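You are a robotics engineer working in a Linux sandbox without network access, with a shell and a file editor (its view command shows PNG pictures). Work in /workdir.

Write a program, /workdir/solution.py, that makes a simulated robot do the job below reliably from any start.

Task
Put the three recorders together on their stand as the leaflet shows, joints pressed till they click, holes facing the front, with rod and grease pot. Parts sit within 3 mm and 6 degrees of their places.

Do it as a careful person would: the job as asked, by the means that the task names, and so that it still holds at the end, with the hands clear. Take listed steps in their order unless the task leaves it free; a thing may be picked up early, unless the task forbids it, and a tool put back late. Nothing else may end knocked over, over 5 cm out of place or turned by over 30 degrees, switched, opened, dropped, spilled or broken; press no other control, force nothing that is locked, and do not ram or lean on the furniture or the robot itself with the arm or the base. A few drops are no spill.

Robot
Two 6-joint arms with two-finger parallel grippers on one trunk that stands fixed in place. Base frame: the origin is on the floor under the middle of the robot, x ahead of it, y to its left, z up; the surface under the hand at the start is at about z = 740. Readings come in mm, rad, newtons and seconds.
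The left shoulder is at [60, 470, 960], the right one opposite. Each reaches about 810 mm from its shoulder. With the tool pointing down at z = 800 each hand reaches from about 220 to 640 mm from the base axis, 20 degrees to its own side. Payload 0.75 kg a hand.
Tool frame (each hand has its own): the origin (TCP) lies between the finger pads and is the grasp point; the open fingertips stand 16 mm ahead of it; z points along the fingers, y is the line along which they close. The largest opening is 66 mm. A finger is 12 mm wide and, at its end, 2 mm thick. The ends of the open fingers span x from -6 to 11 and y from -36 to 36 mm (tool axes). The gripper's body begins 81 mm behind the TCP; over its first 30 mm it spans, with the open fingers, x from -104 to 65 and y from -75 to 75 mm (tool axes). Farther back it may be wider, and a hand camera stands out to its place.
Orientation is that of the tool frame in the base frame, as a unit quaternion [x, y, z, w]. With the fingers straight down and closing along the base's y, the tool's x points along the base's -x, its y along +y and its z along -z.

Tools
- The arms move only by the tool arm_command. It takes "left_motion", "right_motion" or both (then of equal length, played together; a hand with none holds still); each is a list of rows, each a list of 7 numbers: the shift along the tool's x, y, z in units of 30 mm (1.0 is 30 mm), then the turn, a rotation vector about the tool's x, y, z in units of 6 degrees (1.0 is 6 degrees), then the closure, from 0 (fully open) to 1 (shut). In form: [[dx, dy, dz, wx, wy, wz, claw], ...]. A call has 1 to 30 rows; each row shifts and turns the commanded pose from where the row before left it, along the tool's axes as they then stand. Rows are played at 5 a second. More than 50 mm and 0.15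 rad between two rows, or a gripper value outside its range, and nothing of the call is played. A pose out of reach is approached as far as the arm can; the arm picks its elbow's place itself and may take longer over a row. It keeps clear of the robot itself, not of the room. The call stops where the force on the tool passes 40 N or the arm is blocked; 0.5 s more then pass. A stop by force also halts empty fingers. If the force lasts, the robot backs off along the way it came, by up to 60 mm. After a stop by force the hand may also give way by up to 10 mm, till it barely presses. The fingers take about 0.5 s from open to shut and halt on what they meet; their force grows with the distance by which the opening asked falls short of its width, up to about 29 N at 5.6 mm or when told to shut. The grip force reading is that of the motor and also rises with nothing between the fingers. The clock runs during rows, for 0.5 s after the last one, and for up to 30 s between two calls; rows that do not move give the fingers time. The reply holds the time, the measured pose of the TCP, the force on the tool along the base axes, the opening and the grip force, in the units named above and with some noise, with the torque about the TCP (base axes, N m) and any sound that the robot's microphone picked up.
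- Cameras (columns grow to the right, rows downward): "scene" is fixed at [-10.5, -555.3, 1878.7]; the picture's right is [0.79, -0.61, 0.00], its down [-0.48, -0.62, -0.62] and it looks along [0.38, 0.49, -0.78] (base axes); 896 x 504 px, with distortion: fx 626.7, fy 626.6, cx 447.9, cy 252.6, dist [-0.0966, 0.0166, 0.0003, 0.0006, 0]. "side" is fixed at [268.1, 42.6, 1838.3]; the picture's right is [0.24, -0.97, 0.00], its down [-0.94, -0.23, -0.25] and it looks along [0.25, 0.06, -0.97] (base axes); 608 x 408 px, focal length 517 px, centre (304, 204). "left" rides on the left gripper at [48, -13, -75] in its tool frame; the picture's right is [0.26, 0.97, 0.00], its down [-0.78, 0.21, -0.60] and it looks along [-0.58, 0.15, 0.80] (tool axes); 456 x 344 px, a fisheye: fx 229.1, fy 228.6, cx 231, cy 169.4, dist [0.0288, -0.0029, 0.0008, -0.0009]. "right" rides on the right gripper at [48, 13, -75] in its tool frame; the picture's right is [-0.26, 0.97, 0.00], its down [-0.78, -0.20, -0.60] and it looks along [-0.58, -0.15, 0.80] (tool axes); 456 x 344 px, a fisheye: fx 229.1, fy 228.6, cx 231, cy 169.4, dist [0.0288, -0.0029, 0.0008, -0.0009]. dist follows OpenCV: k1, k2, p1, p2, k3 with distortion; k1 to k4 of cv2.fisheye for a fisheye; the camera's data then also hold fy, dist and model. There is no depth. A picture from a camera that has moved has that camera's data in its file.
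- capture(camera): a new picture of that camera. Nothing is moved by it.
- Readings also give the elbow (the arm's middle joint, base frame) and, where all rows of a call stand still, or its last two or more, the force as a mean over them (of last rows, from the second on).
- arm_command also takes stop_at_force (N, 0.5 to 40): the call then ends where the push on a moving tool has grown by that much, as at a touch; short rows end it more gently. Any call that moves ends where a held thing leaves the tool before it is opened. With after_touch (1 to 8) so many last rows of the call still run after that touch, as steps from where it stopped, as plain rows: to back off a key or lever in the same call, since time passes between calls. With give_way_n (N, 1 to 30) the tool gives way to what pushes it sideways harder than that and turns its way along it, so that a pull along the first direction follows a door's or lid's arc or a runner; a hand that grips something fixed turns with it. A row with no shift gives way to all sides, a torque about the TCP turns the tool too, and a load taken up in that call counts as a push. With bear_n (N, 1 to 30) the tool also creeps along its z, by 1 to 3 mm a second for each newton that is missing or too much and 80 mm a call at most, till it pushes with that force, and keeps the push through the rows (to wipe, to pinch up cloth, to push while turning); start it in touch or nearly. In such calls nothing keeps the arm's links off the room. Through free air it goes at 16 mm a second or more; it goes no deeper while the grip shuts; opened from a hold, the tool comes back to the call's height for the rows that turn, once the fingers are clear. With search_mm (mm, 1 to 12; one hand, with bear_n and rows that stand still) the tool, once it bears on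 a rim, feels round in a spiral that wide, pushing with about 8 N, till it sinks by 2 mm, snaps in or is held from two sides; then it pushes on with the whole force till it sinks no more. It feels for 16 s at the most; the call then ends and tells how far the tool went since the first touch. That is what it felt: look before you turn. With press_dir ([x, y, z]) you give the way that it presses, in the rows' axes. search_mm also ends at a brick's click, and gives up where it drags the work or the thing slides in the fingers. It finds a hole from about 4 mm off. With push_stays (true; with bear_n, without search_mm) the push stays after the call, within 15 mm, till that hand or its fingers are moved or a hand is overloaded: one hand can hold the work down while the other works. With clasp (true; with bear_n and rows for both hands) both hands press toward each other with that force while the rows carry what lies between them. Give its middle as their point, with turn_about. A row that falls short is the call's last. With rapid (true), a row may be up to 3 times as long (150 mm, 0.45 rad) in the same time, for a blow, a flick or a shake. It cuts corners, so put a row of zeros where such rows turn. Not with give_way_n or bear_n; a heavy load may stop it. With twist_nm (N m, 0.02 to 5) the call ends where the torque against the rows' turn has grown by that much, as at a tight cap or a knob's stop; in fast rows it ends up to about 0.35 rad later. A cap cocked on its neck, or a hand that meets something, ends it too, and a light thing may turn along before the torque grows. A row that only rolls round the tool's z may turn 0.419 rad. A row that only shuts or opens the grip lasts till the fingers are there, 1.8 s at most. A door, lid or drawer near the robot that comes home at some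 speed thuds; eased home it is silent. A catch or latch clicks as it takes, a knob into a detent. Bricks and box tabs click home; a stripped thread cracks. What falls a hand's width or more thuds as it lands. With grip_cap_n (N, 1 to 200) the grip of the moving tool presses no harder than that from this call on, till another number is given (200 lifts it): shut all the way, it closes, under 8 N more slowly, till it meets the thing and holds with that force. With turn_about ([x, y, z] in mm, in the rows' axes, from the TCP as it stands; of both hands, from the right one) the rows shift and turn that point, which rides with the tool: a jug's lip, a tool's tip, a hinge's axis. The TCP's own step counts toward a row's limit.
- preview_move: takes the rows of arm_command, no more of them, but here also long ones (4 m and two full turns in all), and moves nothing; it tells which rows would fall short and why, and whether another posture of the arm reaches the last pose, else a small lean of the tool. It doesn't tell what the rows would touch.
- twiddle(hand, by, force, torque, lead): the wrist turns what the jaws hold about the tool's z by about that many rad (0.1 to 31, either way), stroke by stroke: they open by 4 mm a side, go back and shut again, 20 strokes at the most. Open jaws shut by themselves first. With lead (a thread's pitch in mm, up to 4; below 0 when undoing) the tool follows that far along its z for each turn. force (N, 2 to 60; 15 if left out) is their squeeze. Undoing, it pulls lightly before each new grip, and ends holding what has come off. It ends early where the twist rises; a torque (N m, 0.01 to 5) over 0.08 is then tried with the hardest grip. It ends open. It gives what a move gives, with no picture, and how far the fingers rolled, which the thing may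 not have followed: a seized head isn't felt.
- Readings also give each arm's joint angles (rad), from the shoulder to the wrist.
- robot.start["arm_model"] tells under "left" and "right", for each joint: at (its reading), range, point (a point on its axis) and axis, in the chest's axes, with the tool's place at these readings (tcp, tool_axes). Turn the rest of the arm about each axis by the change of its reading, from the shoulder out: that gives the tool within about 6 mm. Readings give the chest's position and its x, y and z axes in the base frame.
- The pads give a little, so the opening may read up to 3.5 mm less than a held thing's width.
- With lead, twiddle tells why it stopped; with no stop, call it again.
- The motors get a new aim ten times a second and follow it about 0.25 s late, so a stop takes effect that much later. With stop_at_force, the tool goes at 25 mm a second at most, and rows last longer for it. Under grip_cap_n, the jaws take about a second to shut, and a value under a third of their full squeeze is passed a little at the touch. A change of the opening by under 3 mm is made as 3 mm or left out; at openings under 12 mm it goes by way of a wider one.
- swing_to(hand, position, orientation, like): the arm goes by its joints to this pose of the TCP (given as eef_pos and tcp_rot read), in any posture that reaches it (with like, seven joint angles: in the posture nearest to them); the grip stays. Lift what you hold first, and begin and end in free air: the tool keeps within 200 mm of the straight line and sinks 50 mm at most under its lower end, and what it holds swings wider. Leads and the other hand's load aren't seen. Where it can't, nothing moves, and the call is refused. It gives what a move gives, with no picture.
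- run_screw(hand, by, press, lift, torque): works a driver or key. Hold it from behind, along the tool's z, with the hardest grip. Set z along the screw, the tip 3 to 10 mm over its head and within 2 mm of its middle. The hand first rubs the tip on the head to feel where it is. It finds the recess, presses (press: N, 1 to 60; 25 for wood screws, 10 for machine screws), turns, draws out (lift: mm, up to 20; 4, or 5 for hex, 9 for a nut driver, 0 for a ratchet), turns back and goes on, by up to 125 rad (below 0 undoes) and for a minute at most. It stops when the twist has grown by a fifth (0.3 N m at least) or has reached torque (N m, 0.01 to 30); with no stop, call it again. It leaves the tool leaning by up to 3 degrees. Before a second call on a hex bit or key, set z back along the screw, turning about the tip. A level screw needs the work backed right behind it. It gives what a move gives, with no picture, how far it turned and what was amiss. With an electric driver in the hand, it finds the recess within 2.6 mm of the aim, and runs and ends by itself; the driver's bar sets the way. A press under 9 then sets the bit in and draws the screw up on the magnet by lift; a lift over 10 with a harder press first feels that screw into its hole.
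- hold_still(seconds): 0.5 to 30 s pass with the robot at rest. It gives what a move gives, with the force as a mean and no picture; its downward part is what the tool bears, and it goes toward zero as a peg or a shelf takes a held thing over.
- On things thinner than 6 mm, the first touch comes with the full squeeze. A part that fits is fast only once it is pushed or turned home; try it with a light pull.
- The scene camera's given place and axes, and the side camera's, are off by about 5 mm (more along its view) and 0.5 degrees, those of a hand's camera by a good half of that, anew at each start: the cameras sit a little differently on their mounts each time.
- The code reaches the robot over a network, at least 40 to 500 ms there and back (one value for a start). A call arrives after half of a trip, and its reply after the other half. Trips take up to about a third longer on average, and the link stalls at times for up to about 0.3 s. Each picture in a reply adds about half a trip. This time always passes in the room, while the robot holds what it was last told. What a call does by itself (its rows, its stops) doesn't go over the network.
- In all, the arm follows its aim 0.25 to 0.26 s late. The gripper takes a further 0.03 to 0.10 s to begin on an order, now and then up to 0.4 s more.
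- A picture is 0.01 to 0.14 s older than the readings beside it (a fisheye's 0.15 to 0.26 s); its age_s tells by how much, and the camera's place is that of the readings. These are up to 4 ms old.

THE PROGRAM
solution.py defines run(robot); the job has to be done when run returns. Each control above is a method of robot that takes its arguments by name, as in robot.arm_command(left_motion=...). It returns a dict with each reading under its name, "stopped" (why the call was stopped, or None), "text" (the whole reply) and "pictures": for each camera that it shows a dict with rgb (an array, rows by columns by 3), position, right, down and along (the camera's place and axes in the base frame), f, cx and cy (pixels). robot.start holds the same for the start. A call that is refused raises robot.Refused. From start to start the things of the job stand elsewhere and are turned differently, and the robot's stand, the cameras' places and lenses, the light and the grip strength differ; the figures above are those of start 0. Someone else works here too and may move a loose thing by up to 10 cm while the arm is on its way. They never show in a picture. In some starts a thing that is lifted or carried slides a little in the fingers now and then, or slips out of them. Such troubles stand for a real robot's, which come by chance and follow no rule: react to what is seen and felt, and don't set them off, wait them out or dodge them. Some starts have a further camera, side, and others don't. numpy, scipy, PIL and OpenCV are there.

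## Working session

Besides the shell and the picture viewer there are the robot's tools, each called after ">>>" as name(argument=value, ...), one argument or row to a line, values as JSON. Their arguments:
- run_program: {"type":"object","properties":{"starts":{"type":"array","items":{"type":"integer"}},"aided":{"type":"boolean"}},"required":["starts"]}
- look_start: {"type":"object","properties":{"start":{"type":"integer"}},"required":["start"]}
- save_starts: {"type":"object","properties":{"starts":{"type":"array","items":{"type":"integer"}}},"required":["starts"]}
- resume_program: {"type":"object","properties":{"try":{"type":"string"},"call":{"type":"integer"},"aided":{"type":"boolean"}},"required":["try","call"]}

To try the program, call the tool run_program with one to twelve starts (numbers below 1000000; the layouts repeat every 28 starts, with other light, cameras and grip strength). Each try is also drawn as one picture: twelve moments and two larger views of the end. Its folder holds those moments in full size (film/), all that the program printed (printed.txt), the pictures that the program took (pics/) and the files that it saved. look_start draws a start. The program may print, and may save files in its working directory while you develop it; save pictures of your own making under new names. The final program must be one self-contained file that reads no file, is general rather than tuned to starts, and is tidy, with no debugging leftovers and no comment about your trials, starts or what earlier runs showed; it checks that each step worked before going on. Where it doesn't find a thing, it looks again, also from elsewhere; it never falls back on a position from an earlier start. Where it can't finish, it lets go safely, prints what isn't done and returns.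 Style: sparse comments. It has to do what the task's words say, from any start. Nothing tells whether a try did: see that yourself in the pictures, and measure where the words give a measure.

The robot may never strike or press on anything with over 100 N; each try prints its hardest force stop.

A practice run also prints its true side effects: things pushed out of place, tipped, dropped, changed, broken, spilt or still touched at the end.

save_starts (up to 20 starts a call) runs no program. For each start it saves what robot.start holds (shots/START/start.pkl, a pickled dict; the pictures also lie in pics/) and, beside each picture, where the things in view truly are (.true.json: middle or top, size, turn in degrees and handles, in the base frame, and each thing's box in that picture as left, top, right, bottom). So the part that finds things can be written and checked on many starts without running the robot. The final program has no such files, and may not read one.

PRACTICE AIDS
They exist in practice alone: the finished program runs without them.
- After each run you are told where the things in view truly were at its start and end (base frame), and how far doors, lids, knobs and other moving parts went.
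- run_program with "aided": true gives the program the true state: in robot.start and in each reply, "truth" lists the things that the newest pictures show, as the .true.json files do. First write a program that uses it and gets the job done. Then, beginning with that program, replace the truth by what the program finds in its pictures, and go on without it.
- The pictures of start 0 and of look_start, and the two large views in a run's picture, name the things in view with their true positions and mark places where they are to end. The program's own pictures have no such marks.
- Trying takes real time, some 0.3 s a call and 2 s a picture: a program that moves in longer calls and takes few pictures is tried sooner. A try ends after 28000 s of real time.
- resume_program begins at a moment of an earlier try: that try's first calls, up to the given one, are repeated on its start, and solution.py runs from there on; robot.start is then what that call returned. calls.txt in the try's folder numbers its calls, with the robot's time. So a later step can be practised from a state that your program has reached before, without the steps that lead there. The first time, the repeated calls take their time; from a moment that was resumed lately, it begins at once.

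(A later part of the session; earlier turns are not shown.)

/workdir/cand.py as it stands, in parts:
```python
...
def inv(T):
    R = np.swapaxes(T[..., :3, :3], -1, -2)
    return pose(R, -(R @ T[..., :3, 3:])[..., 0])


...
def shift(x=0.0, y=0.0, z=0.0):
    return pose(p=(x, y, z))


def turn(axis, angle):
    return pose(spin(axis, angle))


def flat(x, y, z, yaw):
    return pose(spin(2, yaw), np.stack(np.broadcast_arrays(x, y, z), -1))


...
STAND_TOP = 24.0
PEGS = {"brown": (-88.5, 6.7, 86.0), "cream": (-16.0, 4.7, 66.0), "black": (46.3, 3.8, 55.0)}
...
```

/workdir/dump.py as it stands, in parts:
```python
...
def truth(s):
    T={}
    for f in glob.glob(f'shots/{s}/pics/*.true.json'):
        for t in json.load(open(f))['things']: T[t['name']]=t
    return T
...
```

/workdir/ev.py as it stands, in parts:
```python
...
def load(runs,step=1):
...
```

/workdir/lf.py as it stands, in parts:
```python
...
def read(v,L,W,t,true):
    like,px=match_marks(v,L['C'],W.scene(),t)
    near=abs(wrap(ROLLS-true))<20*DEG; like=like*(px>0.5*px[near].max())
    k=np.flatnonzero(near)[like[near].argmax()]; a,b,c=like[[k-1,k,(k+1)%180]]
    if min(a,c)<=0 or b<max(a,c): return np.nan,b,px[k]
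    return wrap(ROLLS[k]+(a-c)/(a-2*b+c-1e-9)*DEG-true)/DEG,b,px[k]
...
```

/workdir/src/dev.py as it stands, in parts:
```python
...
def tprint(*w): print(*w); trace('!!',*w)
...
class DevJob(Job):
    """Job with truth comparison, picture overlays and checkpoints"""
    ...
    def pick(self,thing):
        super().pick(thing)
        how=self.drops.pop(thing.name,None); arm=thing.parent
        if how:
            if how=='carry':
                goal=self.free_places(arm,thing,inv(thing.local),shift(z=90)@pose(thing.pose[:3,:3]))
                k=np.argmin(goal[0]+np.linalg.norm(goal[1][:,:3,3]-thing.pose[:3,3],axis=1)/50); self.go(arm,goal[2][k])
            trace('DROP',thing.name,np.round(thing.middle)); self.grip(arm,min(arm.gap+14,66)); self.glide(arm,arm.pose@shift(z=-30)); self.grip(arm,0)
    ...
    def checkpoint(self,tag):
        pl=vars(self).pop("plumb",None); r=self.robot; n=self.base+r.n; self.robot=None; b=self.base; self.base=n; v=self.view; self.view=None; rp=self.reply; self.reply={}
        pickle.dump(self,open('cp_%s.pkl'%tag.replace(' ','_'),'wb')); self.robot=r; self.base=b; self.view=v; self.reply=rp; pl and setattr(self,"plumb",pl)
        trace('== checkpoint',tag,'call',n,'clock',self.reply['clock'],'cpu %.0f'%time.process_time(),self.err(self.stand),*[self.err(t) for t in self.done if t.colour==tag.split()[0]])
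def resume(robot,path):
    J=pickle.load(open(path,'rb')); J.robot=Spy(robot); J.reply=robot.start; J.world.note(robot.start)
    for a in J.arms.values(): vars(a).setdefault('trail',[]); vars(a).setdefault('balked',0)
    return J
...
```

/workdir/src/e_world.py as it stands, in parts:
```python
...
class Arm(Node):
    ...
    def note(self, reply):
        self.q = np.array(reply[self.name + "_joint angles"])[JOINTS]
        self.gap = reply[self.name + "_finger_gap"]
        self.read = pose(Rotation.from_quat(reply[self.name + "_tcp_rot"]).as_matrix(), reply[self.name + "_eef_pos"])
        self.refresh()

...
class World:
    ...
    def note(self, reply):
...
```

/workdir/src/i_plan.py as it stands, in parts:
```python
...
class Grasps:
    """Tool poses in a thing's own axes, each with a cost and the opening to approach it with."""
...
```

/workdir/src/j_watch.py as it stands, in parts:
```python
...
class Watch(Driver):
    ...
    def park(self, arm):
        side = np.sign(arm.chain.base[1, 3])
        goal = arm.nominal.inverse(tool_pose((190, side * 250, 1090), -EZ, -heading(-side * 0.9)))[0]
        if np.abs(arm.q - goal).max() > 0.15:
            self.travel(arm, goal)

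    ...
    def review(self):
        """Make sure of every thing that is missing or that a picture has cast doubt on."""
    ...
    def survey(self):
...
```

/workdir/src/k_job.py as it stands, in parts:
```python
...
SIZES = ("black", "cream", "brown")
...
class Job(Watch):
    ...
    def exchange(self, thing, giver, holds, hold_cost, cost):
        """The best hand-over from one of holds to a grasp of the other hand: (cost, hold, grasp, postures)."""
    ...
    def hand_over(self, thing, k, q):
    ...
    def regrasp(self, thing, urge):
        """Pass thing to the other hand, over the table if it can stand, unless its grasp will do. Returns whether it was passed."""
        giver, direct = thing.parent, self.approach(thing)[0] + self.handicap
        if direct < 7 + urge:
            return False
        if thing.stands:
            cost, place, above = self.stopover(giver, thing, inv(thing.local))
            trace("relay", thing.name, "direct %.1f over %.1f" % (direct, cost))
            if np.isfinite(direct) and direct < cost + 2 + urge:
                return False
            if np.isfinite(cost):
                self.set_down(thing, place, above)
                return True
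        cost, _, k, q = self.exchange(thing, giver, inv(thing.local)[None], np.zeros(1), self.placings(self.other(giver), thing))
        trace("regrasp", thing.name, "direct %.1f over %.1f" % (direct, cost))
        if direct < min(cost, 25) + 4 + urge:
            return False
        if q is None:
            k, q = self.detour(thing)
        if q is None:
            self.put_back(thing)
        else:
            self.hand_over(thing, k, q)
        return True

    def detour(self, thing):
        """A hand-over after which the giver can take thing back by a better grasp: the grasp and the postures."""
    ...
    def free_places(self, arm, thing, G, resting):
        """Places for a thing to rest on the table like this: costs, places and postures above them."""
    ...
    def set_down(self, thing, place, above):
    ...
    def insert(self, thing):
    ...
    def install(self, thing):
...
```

```bash
cd /workdir && python3 - <<'EOF'
p='src/k_job.py'; s=open(p).read()
old='''        if q is None:
            k, q = self.detour(thing)
        if q is None:
'''
new='''        if q is None:
            k, q = self.detour(thing)
        if q is None and thing.stands:
            grasps = self.grasps[thing]
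            _, _, k, q = self.exchange(thing, giver, inv(thing.local)[None], np.zeros(1), np.where(grasps.tilt > 40, grasps.cost, np.inf))
        if q is None:
'''
assert old in s; open(p,'w').write(s.replace(old,new))
EOF
cat >> src/dev.py <<'EOF'
def pottest(robot,n=161):
    now=robot.start
    class R:
        start=pickle.load(open('/workdir/shots/%d/start.pkl'%n,'rb')); Refused=robot.Refused
        def __getattr__(s,k): return getattr(robot,k)
    J=DevJob(R()); J.reply=now; J.world.note(now)
    for a in J.arms.values(): a.closure=float(a.gap<30)
    for c in SIZES:
        f=J.things[c+' foot']; f.parent=J.stand; f.local=flat(PEGS[c][0],0,STAND_TOP,0); f.belief=None; J.done.append(f)
    J.things['pot'].fallen=True
    try:
        J.survey(); J.checkpoint('survey'); tprint('pot',np.round(J.things['pot'].pose,2),J.robot.truth.get('pot'))
        J.install(J.things['pot']); J.checkpoint('pot'); tprint(J.robot.truth.get('pot'),J.robot.truth.get('stand'))
    except Exception: traceback.print_exc(file=sys.stdout)
EOF
cat > solution.py <<'EOF'
import sys; sys.path.insert(0,'/workdir/src')
from dev import *
def run(robot): pottest(robot)
EOF
sed -n 1,120p src/e_world.py
```

```text
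from d_parts import *

# ---------------------------------------------------------------- what the robot believes

def spread(shifts, turns):
    """Standard deviations of a pose, from mm and degrees."""
    return np.r_[np.broadcast_to(shifts, 3), np.broadcast_to(turns, 3) * DEG]


OFFSETS = np.array([1.0, 0.4, 0.4, 2.5, 2.0, 1.5]) * DEG
BASE = spread((5, 4, 2), (0.3, 0.3, 0.01))
PLAY = spread(0.35, 0.08)
MISFIT = np.diag(np.r_[spread(0.15, 0.1), 0.4] ** 2)


class Node:
    """A thing or a camera, posed in its parent (the room if there is none). Its error is six numbers of the state."""

    size = 6

    def __init__(self, name, solids=()):
        self.name, self.solids = name, solids
        self.colour, self.kind = name.split()[0], name.split()[-1]
        self.parent, self.local, self.at = None, None, None
        if solids:
            corners = np.concatenate([s.corners for s in solids])
            self.centre = (corners.min(0) + corners.max(0)) / 2
            self.reach = np.linalg.norm(corners - self.centre, axis=1).max()
            self.length, self.radius = corners[:, 2].max(), corners[:, 0].max()
            self.stands = self.kind not in ("middle", "head", "rod")
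            self.last, self.fallen, self.doubted = None, False, False
            self.belief, self.misses, self.home = None, 0, None

    @property
    def pose(self):
        return self.local if self.parent is None else self.parent.pose @ self.local

    @property
    def middle(self):
        return apply(self.pose, self.centre)

    @property
    def known(self):
        return self.local is not None and (self.parent is None or self.parent.known)

    def within(self, other):
        return self is other or self.parent is not None and self.parent.within(other)

    def relative(self, ancestor):
        return np.eye(4) if self is ancestor else self.parent.relative(ancestor) @ self.local

    def jacobian(self, n):
        J = np.zeros((6, n)) if self.parent is None else self.parent.jacobian(n)
        J[:, self.at] = adjoint(self.pose)
        return J

    def nudge(self, x):
        self.local = self.local @ twist(x)


class Arm(Node):
    """An arm's readings, corrected by joint offsets, the place of its base and some play."""

    size = 18

    def __init__(self, start, hand):
        super().__init__(hand)
        self.chain, self.nominal = Chain(start, hand), Chain(start, hand)
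        self.play, self.trim = np.zeros(6), np.eye(4)
        self.load, self.span, self.closure = None, 0.0, 0.0
        self.lean, self.trail, self.balked = np.zeros(6), [], 0
        self.note(start)

    def note(self, reply):
        self.q = np.array(reply[self.name + "_joint angles"])[JOINTS]
        self.gap = reply[self.name + "_finger_gap"]
        self.read = pose(Rotation.from_quat(reply[self.name + "_tcp_rot"]).as_matrix(), reply[self.name + "_eef_pos"])
        self.refresh()

    def refresh(self):
        self.local = self.chain.forward(self.q) @ inv(self.nominal.forward(self.q)) @ self.read @ self.trim @ twist(self.play)

    def jacobian(self, n):
        J = np.zeros((6, n))
        J[:, self.at] = np.c_[self.chain.jacobian(self.q, np.zeros(3)), adjoint(self.chain.base), adjoint(self.local)]
        return J

    def nudge(self, x):
        self.chain.offset = self.chain.offset + x[:6]
        self.chain.base = self.chain.base @ twist(x[6:12])
        self.play = self.play + x[12:]
        self.refresh()

    def scene(self, q=None):
        upper, fore, _, tool = self.chain.links(self.q if q is None else q)
        tool = self.local if q is None else tool
        fingers = [(solids, tool @ shift(y=side * self.gap / 2)) for side, solids in FINGERS.items()]
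        return fingers + [(PALM, tool), (FOREARM, fore), (UPPER_ARM, upper)]


class World:
    """A Kalman filter over the calibration of arms and cameras and the poses of all things."""

    def __init__(self, start):
        self.arms = {hand: Arm(start, hand) for hand in HANDS}
        self.cameras = {name: Node(name) for name in start["pictures"]}
        self.things = {name: Node(name, solids) for name, solids in shapes().items()}
        self.nodes = [*self.arms.values(), *self.cameras.values(), *self.things.values()]
        self.n = 0
        for node in self.nodes:
            node.at = slice(self.n, self.n + node.size)
            self.n += node.size
        self.P = np.zeros((self.n, self.n))
        self.mounts = {}
        for arm in self.arms.values():
            self.P[arm.at, arm.at] = np.diag(np.r_[OFFSETS, BASE, PLAY] ** 2)
        for name, camera in self.cameras.items():
            C = picture_pose(start["pictures"][name])
            if name in HANDS:
                self.mounts[name] = inv(self.arms[name].read) @ C
```

>>> resume_program(
  try="048_start161",
  call=240,
  aided=true,
)

```text
start 161: the program ran to its end; ended at 624 s after 80 calls; force stops 0; side effects: none; picture: runs/050_start161/film.png
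truly, at the start (base frame, mm): recorder stand middle [501.0, 156.0, 783.0], turned 30.0 degrees; brown foot joint middle [361.0, -323.0, 792.0], turned 110.0 degrees; cream foot joint middle [426.0, 578.0, 776.0], turned -106.0 degrees; black foot joint middle [598.0, -223.0, 767.0], turned -55.0 degrees; cleaning rod middle [426.0, -211.0, 772.0], turned -96.0 degrees; cork grease pot middle [505.0, 529.0, 750.0], turned -80.0 degrees; brown middle joint middle [438.0, -102.0, 772.0], turned -96.0 degrees; brown head joint middle [439.0, 458.0, 772.0], turned -94.0 degrees; cream middle joint middle [432.0, -157.0, 772.0], turned -96.0 degrees; cream head joint middle [429.0, 323.0, 772.0], turned -94.0 degrees; black middle joint middle [443.0, -48.0, 772.0], turned -96.0 degrees; black head joint middle [434.0, 388.0, 772.0], turned -94.0 degrees; long felted rest middle [438.0, -126.0, 756.0], turned -96.0 degrees; short felted rest middle [434.0, 390.0, 755.0], turned -94.0 degrees
truly, at the end (base frame, mm): recorder stand middle [500.0, 156.0, 783.0], turned 31.0 degrees; brown foot joint middle [425.0, 111.0, 816.0], turned 30.0 degrees; cream foot joint middle [487.0, 148.0, 800.0], turned 31.0 degrees; black foot joint middle [540.0, 180.0, 791.0], turned 37.0 degrees; cleaning rod middle [426.0, -211.0, 772.0], turned -96.0 degrees; cork grease pot middle [598.0, 185.0, 774.0], turned -119.0 degrees; brown middle joint middle [438.0, -102.0, 772.0], turned -96.0 degrees; brown head joint middle [439.0, 458.0, 772.0], turned -94.0 degrees; cream middle joint middle [432.0, -157.0, 772.0], turned -96.0 degrees; cream head joint middle [429.0, 323.0, 772.0], turned -94.0 degrees; black middle joint middle [443.0, -48.0, 772.0], turned -96.0 degrees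; black head joint middle [434.0, 388.0, 772.0], turned -94.0 degrees; long felted rest middle [438.0, -126.0, 756.0], turned -96.0 degrees; recorder leaflet middle [778.0, 117.0, 873.0], turned -92.0 degrees; short felted rest middle [434.0, 390.0, 755.0], turned -94.0 degrees
pot [[  1.     0.    -0.   602.22]
 [ -0.     1.    -0.   292.93]
 [  0.     0.     1.   739.71]
 [  0.     0.     0.     1.  ]] {'name': 'cork grease pot', 'centre': [606.0, 294.0, 750.0], 'size': [30.0, 30.0, 21.0], 'yaw': -175.0, 'tilt': 0, 'foot_top_z': [740.0, 761.0]}
{'name': 'cork grease pot', 'centre': [598.0, 185.0, 774.0], 'size': [30.0, 30.0, 21.0], 'yaw': -119.0, 'tilt': 0, 'foot_top_z': [764.0, 785.0]} {'name': 'recorder stand', 'centre': [500.0, 156.0, 783.0], 'size': [250.0, 110.0, 86.0], 'yaw': 31.0, 'tilt': 0, 'foot_top_z': [740.0, 826.0]}
```

```bash
cd /workdir && cut -c1-220 runs/050_start161/dev.txt | grep -v "^ *END" | tail -70; ls runs/050_start161 | head -60; sed -n 205,242p runs/048_start161/calls.txt | tr '\n' ';'
```

```text
    #3 scene 
    locate scene leaflet 0.59 [774.25 111.01] -93 109 0.94 was -1.00 0
    locate scene leaflet 0.48 [798.4  -85.03] -53 114 0.21 was -1.00 102
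    locate scene leaflet 0.47 [796.34  33.81] -80 106 0.81 was -1.00 102
    locate scene long rest 0.63 [ 433.22 -125.6 ] -95 46 0.76 was -1.00 0
    locate scene stand 0.76 [494.64 153.35] 31 69 0.75 was -1.00 0
    locate scene stand 0.76 [494.64 153.35] -149 73 0.67 was -1.00 52
    locate scene short rest 0.69 [429.75 387.66] -95 30 1.00 was -1.00 0
    hint scene pot [(np.float32(0.4), array([601.23, 290.73])), (np.float32(0.25), array([ 755.14, -454.43]))]
    #4 side black foot:22/0.1
    hint side pot [(np.float32(0.59), array([601.78, 291.79]))]
    #7 left 
    #10 left 
    #12 right 
    #17 right 
    #21 left 
    locate left pot 0.47 [602.28 292.6 ] 0 37 0.95 was -1.00 0
    #24 left 
    #28 left 
    #32 left 
    #35 right 
    #38 right 
    #41 right 
    == checkpoint survey call 41 clock 564.8 cpu 39 [stand [-3.5 -1.4 -0.1] tilt 0.0/0 yaw 30.8/31.0]
    !! pot [[  1.     0.    -0.   602.22]
 [ -0.     1.    -0.   292.93]
 [  0.     0.     1.   739.71]
 [  0.     0.     0.     1.  ]] {'name': 'cork grease pot', 'centre': [606.0, 294.0, 750.0], 'size': [30.0, 30.0, 21.0], 'yaw': -175.0, 'tilt': 0, 'foot_top_z': [740.0, 761.0]}
    #43 left 
    ways l 2.3 l 40.2 r inf r inf
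    #46 left 
    #48 left 
    took pot left h 18 tilt 68 gap 28.6 of 29.8
    #53 left pot:37/1.0 [pot [ 0.7  0.8 -0.6] tilt 0.5/0 yaw -0.1/-175.0]
    #56 left pot:36/0.9 [pot [-0.3  0.6 -0.4] tilt 0.7/0 yaw 55.5/-119.0]
    doubt [0.42 0.74] roll 4.8
    #59 right pot:14/0.6 [pot [-0.3 -0.  -0.5] tilt 0.2/1 yaw 55.9/-119.0]
    doubt [0.4  0.59] roll 4.8
    #61 right pot:22/0.5 [pot [-0.1 -0.3 -0.8] tilt 0.9/1 yaw 55.8/-119.0]
    doubt [0.43 0.57] roll 4.8
    #64 right pot:23/0.4 [pot [ 0.3  0.1 -2.3] tilt 0.5/0 yaw 55.4/-119.0]
    doubt [0.43 0.57] roll 4.8
    #66 right pot:24/0.6 [pot [ 0.3 -0.2 -1.2] tilt 0.4/1 yaw 55.6/-119.0]
    doubt [0.41 0.53] roll 4.8
    creep 0.7 -0.2 9.4 [2.7, -1.3, -0.6]
    creep 0.7 -0.1 9.0 [1.1, -0.5, 1.5]
    creep -0.0 0.4 4.5 [-5.1, 2.8, 0.5]
    entered 3.5 of 6.0 [-0.32 -0.77] [1.2, -0.2, 0.3]
    lowered -1.4 [-4.8, 3.1, 1.6]
    #80 left 
    == checkpoint pot call 80 clock 623.5 cpu 44 [stand [-3.7 -1.6 -0.1] tilt 0.1/0 yaw 30.7/31.0] [pot [-0.6  0.5  0.2] tilt 0.1/0 yaw 55.6/-119.0]
    !! {'name': 'cork grease pot', 'centre': [598.0, 185.0, 774.0], 'size': [30.0, 30.0, 21.0], 'yaw': -119.0, 'tilt': 0, 'foot_top_z': [764.0, 785.0]} {'name': 'recorder stand', 'centre': [500.0, 156.0, 783.0], 'size': 
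calls.txt
cp_pot.pkl
cp_survey.pkl
dev.txt
film
film.png
looks.pkl
ov_0003_scene.jpg
ov_0004_side.jpg
ov_0007_left.jpg
ov_0010_left.jpg
ov_0012_right.jpg
ov_0017_right.jpg
ov_0021_left.jpg
ov_0024_left.jpg
ov_0028_left.jpg
ov_0032_left.jpg
ov_0035_right.jpg
ov_0038_right.jpg
ov_0041_right.jpg
ov_0043_left.jpg
ov_0046_left.jpg
ov_0048_left.jpg
ov_0053_left.jpg
ov_0056_left.jpg
ov_0059_right.jpg
ov_0061_right.jpg
ov_0064_right.jpg
ov_0066_right.jpg
ov_0080_left.jpg
pics
printed.txt
solution.py
205 381.8 s arm_command;206 382.6 s arm_command;207 383.6 s arm_command;208 384.5 s arm_command;209 385.3 s arm_command;210 386.2 s arm_command;211 387.0 s arm_command;212 387.9 s arm_command;213 388.7 s arm_command;214 390.2 s arm_command;215 392.7 s arm_command;216 394.2 s arm_command;217 395.4 s arm_command;218 396.7 s arm_command;219 398.4 s arm_command;220 399.9 s arm_command;221 400.0 s capture;222 404.1 s arm_command;223 404.3 s capture;224 406.8 s arm_command;225 408.2 s arm_command;226 408.4 s capture;227 409.4 s arm_command;228 409.5 s capture;229 411.3 s arm_command;230 412.2 s arm_command;231 413.0 s arm_command;232 413.9 s arm_command;233 414.8 s arm_command;234 415.6 s arm_command;235 417.1 s arm_command;236 418.7 s arm_command;237 418.9 s capture;238 423.7 s arm_command;239 426.1 s arm_command;240 426.2 s capture;241 435.2 s arm_command;242 435.3 s capture;
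```

View /workdir/runs/050_start161/film.png

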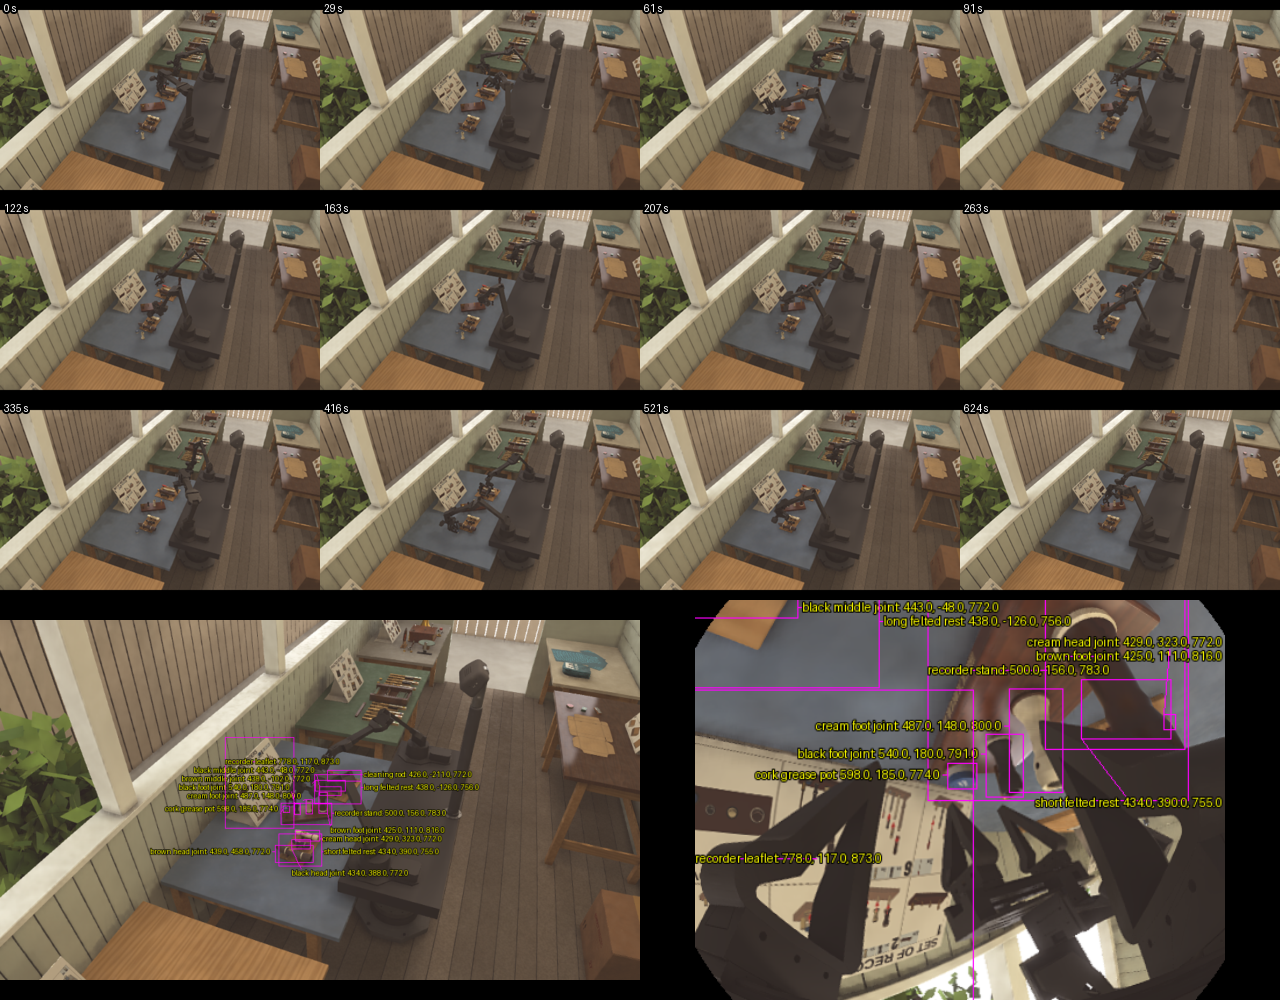

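```bash
cd /workdir && sed -n '238,243p;279,284p' runs/050_start161/calls.txt; cat >> src/dev.py <<'EOF'
def fliptest(robot,path):
    import copy
    J=resume(robot,path); pot=J.things['pot']; left,right=J.arms['left'],J.arms['right']
    try:
        J.pick(pot)
        fake=copy.copy(pot); fake.parent=None; fake.local=turn(0,np.pi); fake.fallen=False
        G=J.grasps[pot]=Grasps(fake)
        _,_,k,q=J.exchange(pot,left,inv(pot.local)[None],np.zeros(1),np.where(G.tilt<-60,G.cost,np.inf))
        J.hand_over(pot,k,q)
        cost,places,above=J.free_places(right,pot,inv(pot.local),shift(z=pot.length)@turn(0,np.pi))
        k=np.argmin(cost+np.linalg.norm(places[:,:2,3]-(400,230),axis=1)/30); tprint('flip to',places[k][:3,3],cost[k])
        J.set_down(pot,places[k],above[k])
        for a in J.arms.values(): J.park(a)
        pot.parent=None; pot.local=None; pot.fallen=True; pot.last=None
        J.checkpoint('flipped'); tprint(J.robot.truth.get('pot'))
        J.tried+=[(pot,right,h,t) for h,t in set(zip(G.height,G.tilt))]*60
        J.review(); tprint('pot',np.round(pot.pose,2),J.robot.truth.get('pot'))
        J.pick(pot); J.tried=[]
        J.install(pot); J.checkpoint('pot'); tprint(J.robot.truth.get('pot'),J.robot.truth.get('stand'))
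    except Exception: traceback.print_exc(file=sys.stdout)
EOF
cat > solution.py <<'EOF'
import sys; sys.path.insert(0,'/workdir/src')
from dev import *
def run(robot): fliptest(robot,'/workdir/runs/050_start161/cp_survey.pkl')
EOF
```

```text
238 424.4 s arm_command
239 426.8 s arm_command
240 426.9 s capture
241 430.9 s arm_command
242 437.0 s arm_command
243 437.2 s capture
279 561.1 s arm_command
280 564.8 s arm_command
281 564.9 s capture
282 567.9 s arm_command
283 568.0 s capture
284 573.0 s arm_command
```

>>> resume_program(
  try="050_start161",
  call=281,
  aided=true,
)

```text
start 161: the program ran to its end; ended at 861 s after 90 calls; force stops 0; side effects: none; picture: runs/051_start161/film.png
truly, at the start (base frame, mm): recorder stand middle [501.0, 156.0, 783.0], turned 30.0 degrees; brown foot joint middle [361.0, -323.0, 792.0], turned 110.0 degrees; cream foot joint middle [426.0, 578.0, 776.0], turned -106.0 degrees; black foot joint middle [598.0, -223.0, 767.0], turned -55.0 degrees; cleaning rod middle [426.0, -211.0, 772.0], turned -96.0 degrees; cork grease pot middle [505.0, 529.0, 750.0], turned -80.0 degrees; brown middle joint middle [438.0, -102.0, 772.0], turned -96.0 degrees; brown head joint middle [439.0, 458.0, 772.0], turned -94.0 degrees; cream middle joint middle [432.0, -157.0, 772.0], turned -96.0 degrees; cream head joint middle [429.0, 323.0, 772.0], turned -94.0 degrees; black middle joint middle [443.0, -48.0, 772.0], turned -96.0 degrees; black head joint middle [434.0, 388.0, 772.0], turned -94.0 degrees; long felted rest middle [438.0, -126.0, 756.0], turned -96.0 degrees; short felted rest middle [434.0, 390.0, 755.0], turned -94.0 degrees
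truly, at the end (base frame, mm): recorder stand middle [500.0, 156.0, 783.0], turned 31.0 degrees; brown foot joint middle [425.0, 111.0, 816.0], turned 30.0 degrees; cream foot joint middle [487.0, 148.0, 800.0], turned 31.0 degrees; black foot joint middle [540.0, 180.0, 791.0], turned 37.0 degrees; cleaning rod middle [426.0, -211.0, 772.0], turned -96.0 degrees; cork grease pot middle [298.0, 28.0, 750.0], turned -118.0 degrees; brown middle joint middle [438.0, -102.0, 772.0], turned -96.0 degrees; brown head joint middle [439.0, 458.0, 772.0], turned -94.0 degrees; cream middle joint middle [432.0, -157.0, 772.0], turned -96.0 degrees; cream head joint middle [429.0, 323.0, 772.0], turned -94.0 degrees; black middle joint middle [443.0, -48.0, 772.0], turned -96.0 degrees; black head joint middle [434.0, 388.0, 772.0], turned -94.0 degrees; long felted rest middle [438.0, -126.0, 756.0], turned -96.0 degrees; short felted rest middle [434.0, 390.0, 755.0], turned -94.0 degrees
flip to [294.2   26.93 760.61] 2.9579544731007426
{'name': 'cork grease pot', 'centre': [298.0, 28.0, 750.0], 'size': [30.0, 30.0, 21.0], 'yaw': -118.0, 'tilt': 180, 'foot_top_z': [740.0, 761.0]}
pot [[  -0.16    0.02    0.99  785.33]
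 [  -0.99   -0.     -0.16 -513.22]
 [   0.     -1.      0.02  753.42]
 [   0.      0.      0.      1.  ]] {'name': 'cork grease pot', 'centre': [298.0, 28.0, 750.0], 'size': [30.0, 30.0, 21.0], 'yaw': -118.0, 'tilt': 180, 'foot_top_z': [740.0, 761.0]}
Traceback (most recent call last):
  File "/workdir/src/dev.py", line 213, in fliptest
    J.pick(pot); J.tried=[]
    ~~~~~~^^^^^
  File "/workdir/src/dev.py", line 82, in pick
    super().pick(thing)
    ~~~~~~~~~~~~^^^^^^^
  File "/workdir/src/k_job.py", line 146, in pick
    arm, k, before = self.choose_pick(thing)
                     ~~~~~~~~~~~~~~~~^^^^^^^
  File "/workdir/src/k_job.py", line 88, in choose_pick
    raise Trouble(f"no hand can reach the {thing.name}")
h_motion.Trouble: no hand can reach the pot
```

```bash
cd /workdir; cut -c1-220 runs/051_start161/dev.txt | grep -v "^ *END" | tail -70; ls runs/051_start161 | tr '\n' ' '; cat src/f_find.py
```

```text
    locate left pot 0.50 [294.53  24.42] 0 40 0.00 was -1.00 0
    locate left pot 0.38 [ 776.88 -441.61] -146 10 0.30 was -1.00 0
    locate left pot 0.36 [282.19  25.67] -93 39 0.00 was -1.00 0
    #97 left 
    #99 left 
    locate left pot 0.45 [ 776.97 -421.06] -135 5 0.40 was -1.00 0
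    locate left pot 0.45 [293.09  24.46] 0 38 0.26 was -1.00 0
    locate left pot 0.44 [274.41  37.82] -82 40 0.05 was -1.00 0
    #101 right 
    #103 right 
    locate right pot 0.24 [ 798.02 -504.93] -92 24 0.29 was -1.00 0
    locate right pot 0.24 [ 809.99 -492.53] 171 31 0.29 was -1.00 0
    locate right pot 0.20 [ 777.81 -501.38] 177 28 0.21 was -1.00 0
    #105 left 
    locate left pot 0.31 [ 785.84 -425.18] -149 5 0.40 was -1.00 0
    locate left pot 0.28 [ 788.03 -435.98] -79 7 0.43 was -1.00 0
    locate left pot 0.24 [ 803.33 -472.35] -155 9 0.33 was -1.00 0
    #107 right 
    locate right pot 0.26 [ 753.41 -502.03] 173 31 0.29 was -1.00 0
    locate right pot 0.25 [ 737.27 -499.54] 173 34 0.21 was -1.00 0
    locate right pot 0.25 [ 750.56 -512.79] 0 21 0.29 was -1.00 0
    recheck brown middle 0.27
    #109 left brown middle:41/0.0
    locate left pot 0.54 [293.84  26.8 ] 0 24 0.12 was -1.00 0
    locate left pot 0.49 [294.39  40.2 ] 177 22 0.09 was -1.00 0
    locate left pot 0.47 [296.87  62.47] 163 25 0.04 was -1.00 0
    #111 left 
    locate left pot 0.39 [302.3   27.87] 113 29 0.00 was -1.00 0
    locate left pot 0.38 [292.36  22.92] 0 30 0.07 was -1.00 0
    locate left pot 0.37 [306.17  37.35] 110 31 0.00 was -1.00 0
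    #113 right 
    locate right pot 0.44 [291.13  30.02] 0 26 0.04 was -1.00 0
    locate right pot 0.43 [302.12  24.36] 61 25 0.00 was -1.00 0
    locate right pot 0.41 [293.39   5.68] -11 29 0.00 was -1.00 0
    #115 left 
    locate left pot 0.46 [292.78  24.64] 0 40 0.00 was -1.00 0
    locate left pot 0.45 [296.09  41.66] 169 41 0.00 was -1.00 0
    locate left pot 0.42 [293.38  34.76] 179 38 0.00 was -1.00 0
    recheck short rest 0.19
    locate left short rest 0.26 [435.2  387.58] -94 37 0.27 was 0.19 10
    locate left short rest 0.15 [434.39 393.48] 79 35 0.14 was 0.19 10
    #117 left short rest:37/0.0
    #119 left 
    locate left pot 0.40 [291.94  24.01] 0 30 0.20 was -1.00 0
    locate left pot 0.40 [283.72  29.3 ] -126 30 0.00 was -1.00 0
    locate left pot 0.38 [295.48  36.51] 165 28 0.00 was -1.00 0
    #121 right 
    #123 left 
    locate left pot 0.50 [294.59  24.64] 0 38 0.00 was -1.00 0
    locate left pot 0.43 [284.02  36.23] -128 41 0.00 was -1.00 0
    locate left pot 0.38 [287.93  34.02] -138 39 0.00 was -1.00 0
    #125 left 
    #127 left 
    locate left pot 0.47 [293.09  22.92] 0 30 0.00 was -1.00 0
    locate left pot 0.43 [296.4   43.53] 157 33 0.00 was -1.00 0
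    locate left pot 0.37 [284.38  29.07] -122 29 0.00 was -1.00 0
    #129 right long rest:23/0.3
    locate right pot 0.46 [ 779.67 -499.3 ] 179 24 0.25 was -1.00 0
    locate right pot 0.45 [ 788.63 -509.9 ] -101 15 0.47 was -1.00 0
    locate right pot 0.44 [ 786.26 -501.01] -178 23 0.22 was -1.00 7
    !! pot [[  -0.16    0.02    0.99  785.33]
 [  -0.99   -0.     -0.16 -513.22]
 [   0.     -1.      0.02  753.42]
 [   0.      0.      0.      1.  ]] {'name': 'cork grease pot', 'centre': [298.0, 28.0, 750.0], 'size': [30.0, 30.0, 21.0], 'yaw': -118.0, 'tilt': 180, 'foot_top_z': [740.0, 761.0]}
    recheck pot 0.22
    locate right pot 0.46 [ 839.2  -501.24] -180 38 0.26 was 0.22 10
    locate right pot 0.45 [ 865.87 -502.34] -178 31 0.29 was 0.22 10
    locate right pot 0.41 [ 845.   -501.52] -175 37 0.19 was 0.22 10
    #131 right pot:32/0.0
    ways l inf l inf r inf r inf l inf r inf
calls.txt cp_flipped.pkl dev.txt film film.png looks.pkl ov_0043_left.jpg ov_0046_left.jpg ov_0048_left.jpg ov_0053_left.jpg ov_0057_left.jpg ov_0062_right.jpg ov_0064_right.jpg ov_0073_left.jpg ov_0074_right.jpg ov_0081_right.jpg ov_0089_right.jpg ov_0092_scene.jpg ov_0093_side.jpg ov_0095_left.jpg ov_0097_left.jpg ov_0099_left.jpg ov_0101_right.jpg ov_0103_right.jpg ov_0105_left.jpg ov_0107_right.jpg ov_0109_left.jpg ov_0111_left.jpg ov_0113_right.jpg ov_0115_left.jpg ov_0117_left.jpg ov_0119_left.jpg ov_0121_right.jpg ov_0123_left.jpg ov_0125_left.jpg ov_0127_left.jpg ov_0129_right.jpg ov_0131_right.jpg pics printed.txt solution.py from e_world import *

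# ---------------------------------------------------------------- finding things on the table

CONTRAST = (tones(PALETTE) - tones(PALETTE[PAINT["table"]])) * np.float32([0.85, 0.75, 0.75])
LEEWAY = np.float32([0.26, 0.11, 0.06]) + np.float32([0.1, 0.2, 0.25]) * np.abs(CONTRAST)
LEEWAY[PAINT["table"]] = 0.24, 0.055, 0.04


def resemblance(tone, paint):
    d = tone - CONTRAST[paint]
    d[..., 1] += 0.33 * np.minimum(d[..., 0], 0) * (paint == PAINT["table"])
    d /= LEEWAY[paint]
    return 1 / (1 + (np.einsum("...i,...i->...", d, d) / 4) ** 2)


class Survey:
    """A picture set against what the world explains without one thing, in order to find that thing."""

    def __init__(self, world, view, thing):
        self.view, self.C = view, world.cameras[view.camera].pose
        self.thing, self.eye = thing, self.C[:3, 3]
        self.parts = [(t.solids, t.relative(thing)) for t in world.things.values() if t.within(thing)]
        w, h = view.lens.size
        pixels = np.stack(np.meshgrid(np.arange(1, w, 3), np.arange(1, h, 3)), -1)
        cast_in = cast(world.scene(view.camera, thing), self.eye, view.rays(self.C, pixels.reshape(-1, 2)))
        depth, paint = (np.where(view.inside(pixels), a.reshape(pixels.shape[:2]), 0) for a in cast_in[:2])

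        def full(image, grow=1):
            image = cv2.dilate(image.astype(np.float32), np.ones((grow, grow)))
            return cv2.resize(image, None, fx=3, fy=3, interpolation=cv2.INTER_NEAREST)[:h - 1, :w - 1]

        self.depth = -full(-depth, 1)
        self.depth = np.where(full(paint == PAINT["robot"], 3) > 0, -full(-depth, 3), self.depth)
        tone = tones(cv2.GaussianBlur(view.rgb, (0, 0), 0.7))[:self.depth.shape[0], :self.depth.shape[1]]
        table = tone[full(paint == PAINT["table"]) > 0]
        if len(table) > 2000:
            tone -= np.median(table[table[:, 1] < np.percentile(table[:, 1], 70)], 0)
        else:
            tone -= tones(PALETTE[PAINT["table"]])
        self.tone = tone
        self.explained = resemblance(tone, PAINT["table"])
        for p in set(np.unique(paint)) - {PAINT["table"], PAINT["other"]}:
            near = full(paint == p, 3) > 0
            self.explained[near] = np.maximum(self.explained[near], resemblance(tone[near], p))
        self.modelled = full((paint != PAINT["other"]) & (paint < PAINT["beak"]))

    def template(self, T, n):
        """Points on the thing at T as the camera would see it, their paints, and points just around it."""
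        centre = apply(T, self.thing.centre)
        frame = tool_pose(centre, centre - self.eye, (0.1, 0.2, 1))
        step = np.clip(self.thing.radius / 5, 2, 20)
        side = np.arange(-1.15 * self.thing.reach - 12, 1.15 * self.thing.reach + 12, step)
        grid = apply(frame, np.stack(np.meshgrid(side, side, [0]), -1).reshape(-1, 3))
        rays = unit(grid - self.eye)
        depth, paint, owner = cast([(solids, T @ L) for solids, L in self.parts], self.eye, rays)
        hit = (owner >= 0).reshape(len(side), -1).astype(np.uint8)
        wide = int(max(1, round(2.5 * np.linalg.norm(centre - self.eye) / self.view.lens.f[0] / step)))
        ring = cv2.dilate(hit, np.ones((2 * wide + 1,) * 2)) - cv2.dilate(hit, np.ones((2 * wide - 1,) * 2))
        points = self.eye + rays * np.minimum(depth, np.where(owner < 0, np.linalg.norm(grid - self.eye, axis=1), np.inf))[:, None]
        inner, outer = (np.random.default_rng(0).permutation(np.flatnonzero(mask))[:k] for mask, k in ((hit, n), (ring, n // 2)))
        return apply(inv(T), points[np.r_[inner, outer]]), paint[inner]

    def score(self, template, poses):
        """How well the picture shows the template at each pose, 1 at best."""
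        points, paint = template
        n = len(paint)
        local = apply(inv(self.C) @ poses, points).astype(np.float32)
        x, y = np.moveaxis(np.clip(self.view.lens.project(local) + 0.5, 0, np.array(self.depth.shape[::-1]) - 1).astype(int), -1, 0)
        seen = (self.depth[y, x] > np.linalg.norm(local, axis=-1) - 25) & (local[..., 2] > 0)
        explained, weight = self.explained[y, x], seen * (0.3 + 0.7 * self.modelled[y, x])
        like = resemblance(self.tone[y[:, :n], x[:, :n]], paint)
        inner = (1 - explained[:, :n]) * (0.35 + 0.65 * like) - explained[:, :n] * (1 - like)
        outer = np.where(weight[:, n:] > 0.5, 1 - explained[:, n:], 0.4)
        return (inner * weight[:, :n]).sum(1) / max(n, 1) - 0.5 * outer.sum(1) / max(len(points) - n, 1)

    def rating(self, T):
        return self.score(self.template(T, 400), T[None])[0]

    def refine(self, place, resting, step, turned):
        for k in range(5):
            template = self.template(flat(*place[:2], TABLE_Z, place[2]) @ resting, 400)
            steps = np.arange(-2, 3) * 0.55 ** (k + 1)
            tries = place + np.stack(np.meshgrid(steps * step, steps * step, steps * turned if turned else [0]), -1).reshape(-1, 3)
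            scores = self.score(template, flat(tries[:, 0], tries[:, 1], TABLE_Z, tries[:, 2]) @ resting)
            place = tries[scores.argmax()]
        return scores.max(), place

    def search(self, resting, yaws, area):
        """The likeliest places (score, (x, y, yaw)) in area for the thing when it rests on the table like this."""
        step = np.clip(self.thing.radius / 2.5, 4, 22)
        found = []
        for xs in np.array_split(np.arange(*area[0], step), np.ptp(area[0]) // 300 + 1):
            for ys in np.array_split(np.arange(*area[1], step), np.ptp(area[1]) // 300 + 1):
                x, y = (a.ravel() for a in np.meshgrid(xs, ys))
                shown = self.view.inside(self.view.project(self.C, np.c_[x, y, 0 * x + TABLE_Z]))
                x, y = x[shown], y[shown]
                for yaw in yaws if len(x) else ():
                    template = self.template(flat(x.mean(), y.mean(), TABLE_Z, yaw) @ resting, 70)
                    scores = self.score(template, flat(x, y, TABLE_Z, yaw) @ resting)
                    found += [(scores[k], np.array([x[k], y[k], yaw])) for k in np.argsort(-scores)[:3]]
        distinct = []
        for score, place in sorted(found, key=lambda f: -f[0]):
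            if len(distinct) < 4 and score > 0.05 and all(
                    np.hypot(*(place - p)[:2]) > 2.5 * step or abs(wrap(place[2] - p[2])) > 1 for p in distinct):
                distinct.append(place)
        turned = abs(yaws[1] - yaws[0]) if len(yaws) > 1 else 0
        return sorted((self.refine(place, resting, step, turned) for place in distinct), key=lambda f: -f[0])


# ---------------------------------------------------------------- which way a joint faces

ROLLS = np.arange(-90, 90) * 2 * DEG


def mark_templates(colour, half, angle, u, v, blur):
    """A hole or window as it may look, over the surface offsets u (round) and v (along)."""
    body = PALETTE[PAINT[colour]]
    if angle is None:
        rho = np.hypot(u, v)[..., None] / half
        looks = [((0.8, 1.3), 1), ((0.8, 1.0), 0)] if colour != "cream" else [((0.3, 1.0), 0)]
        canvases = [body * np.where(rho < 1, a, np.where(rho < 1.33, b * np.array([1.06, 1, 0.94]) ** warm, 1)) for (a, b), warm in looks]
    else:
        window = (np.abs(v) < half) & (np.abs(u) < angle * (1 - 0.09 * v / half))
        slot = (v >= half) & (v < 1.5 * half) & (np.abs(u) < 0.78 * angle)
        canvases = [np.where(window[..., None], PALETTE[PAINT["cork"]], np.where(slot[..., None], PALETTE[PAINT["dark"]], body))]
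    return np.array([cv2.GaussianBlur(c.astype(np.float32), (0, 0), blur[0], sigmaY=blur[1]) for c in canvases])


def shades(rgb):
    return tones(rgb) * (1, 0.35, 0.2)


def warmth(rgb):
    """Red against blue: a white highlight leaves that as it is."""
    return rgb[..., :1].astype(np.float32) - rgb[..., 2:]


def relief(patches):
    """Patches (..., rows, columns, tones) without the streaks and bands of plain shading."""
    patches = patches - patches.mean(-2, keepdims=True)
    patches = patches - patches.mean(-3, keepdims=True)
    saddle = np.outer(*(np.linspace(-1, 1, n) for n in patches.shape[-3:-1]))[..., None]
    return patches - saddle * (patches * saddle).sum((-3, -2), keepdims=True) / (saddle ** 2).sum()


def correlate(strip, templates):
    """How well the best of the templates matches at each place along a strip."""
    windows = relief(np.moveaxis(np.lib.stride_tricks.sliding_window_view(strip, templates.shape[2], 1), (1, 2), (0, 3)))
    templates = relief(templates)
    energy = np.outer((templates ** 2).sum((1, 2, 3)), (windows ** 2).sum((1, 2, 3)) + 1e-9)
    return (np.einsum("nrck,trck->tn", windows, templates) / np.sqrt(energy)).max(0)


def match_marks(view, C, scene, thing):
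    """For each of ROLLS: how well the picture matches the marks turned by that much, and on how many pixels."""
    T, eye = thing.pose, C[:3, 3]
    x, y, eye_z = apply(inv(T), eye)
    ahead = int(round(np.arctan2(x, -y) / (2 * DEG))) + np.arange(-36, 37)
    likeness, pixels = np.zeros((2, len(ROLLS)))
    proud = HOLE_RIMS.get(thing.name, 0.0)
    for z, half, angle in marks(thing.colour, thing.kind):
        r, distance = thing.solids[0].radius(z) + proud, np.linalg.norm((x, y, eye_z - z))
        pixel, squash = distance / view.lens.f[0], np.hypot(x, y) / distance
        if half < (2.0 if thing.colour == "black" else 1.1) * pixel or squash < 0.4:
            continue
        v = np.linspace(-1, 1, 21) * (1.6 * half + pixel if angle is None else 1.6 * half)
        wide = int(np.ceil((v[-1] / r if angle is None else angle + 10 * DEG) / (2 * DEG)))
        u = np.arange(-wide, wide + 1) * 2 * DEG
        blur = 1.15 * pixel / r / (2 * DEG), 1.15 * pixel / squash / (v[1] - v[0])
        templates = mark_templates(thing.colour, half, angle, *np.meshgrid(u * (r if angle is None else 1), v), blur)
        best, area = np.full((2, len(ahead) - 2 * wide), -1.0)
        for lift in (0, -0.6, 0.6) if angle is None else (0, -0.9, 0.9, -1.8, 1.8):
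            heights = (z + lift + v)[:, None, None]
            points = apply(T, heading(ahead * 2 * DEG - np.pi / 2) * (thing.solids[0].radius(heights) + proud) + heights * EZ)
            at = view.project(C, points)
            if not lift:
                rows, vital = (slice(0, 21, 2), np.ones(len(u))) if angle is None else (slice(4, 17, 2), np.abs(u) < angle + DEG)
                sight = (points - eye)[rows].reshape(-1, 3)
                shown = (cast(scene, eye, unit(sight))[0] > np.linalg.norm(sight, axis=1) - 2).reshape(-1, len(ahead))
                shown = np.convolve(~(shown.all(0) & view.inside(at, 2).all(0)), vital, "valid") == 0
                area = shown * np.cos(np.linspace(-1, 1, len(shown)) * (len(shown) - 1) * DEG) * squash * np.ptp(u) * r * np.ptp(v) / pixel ** 2
            strip = sample(view.rgb, at)
            best = np.maximum(best, correlate(shades(strip), shades(templates)))
            if angle is not None:
                best = np.maximum(best, 0.92 * correlate(warmth(strip), warmth(templates)))
        columns = (ahead[wide:-wide] + 90) % 180
        likeness[columns] += best * area
        pixels[columns] += area
    return likeness / np.maximum(pixels, 1), pixels
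```

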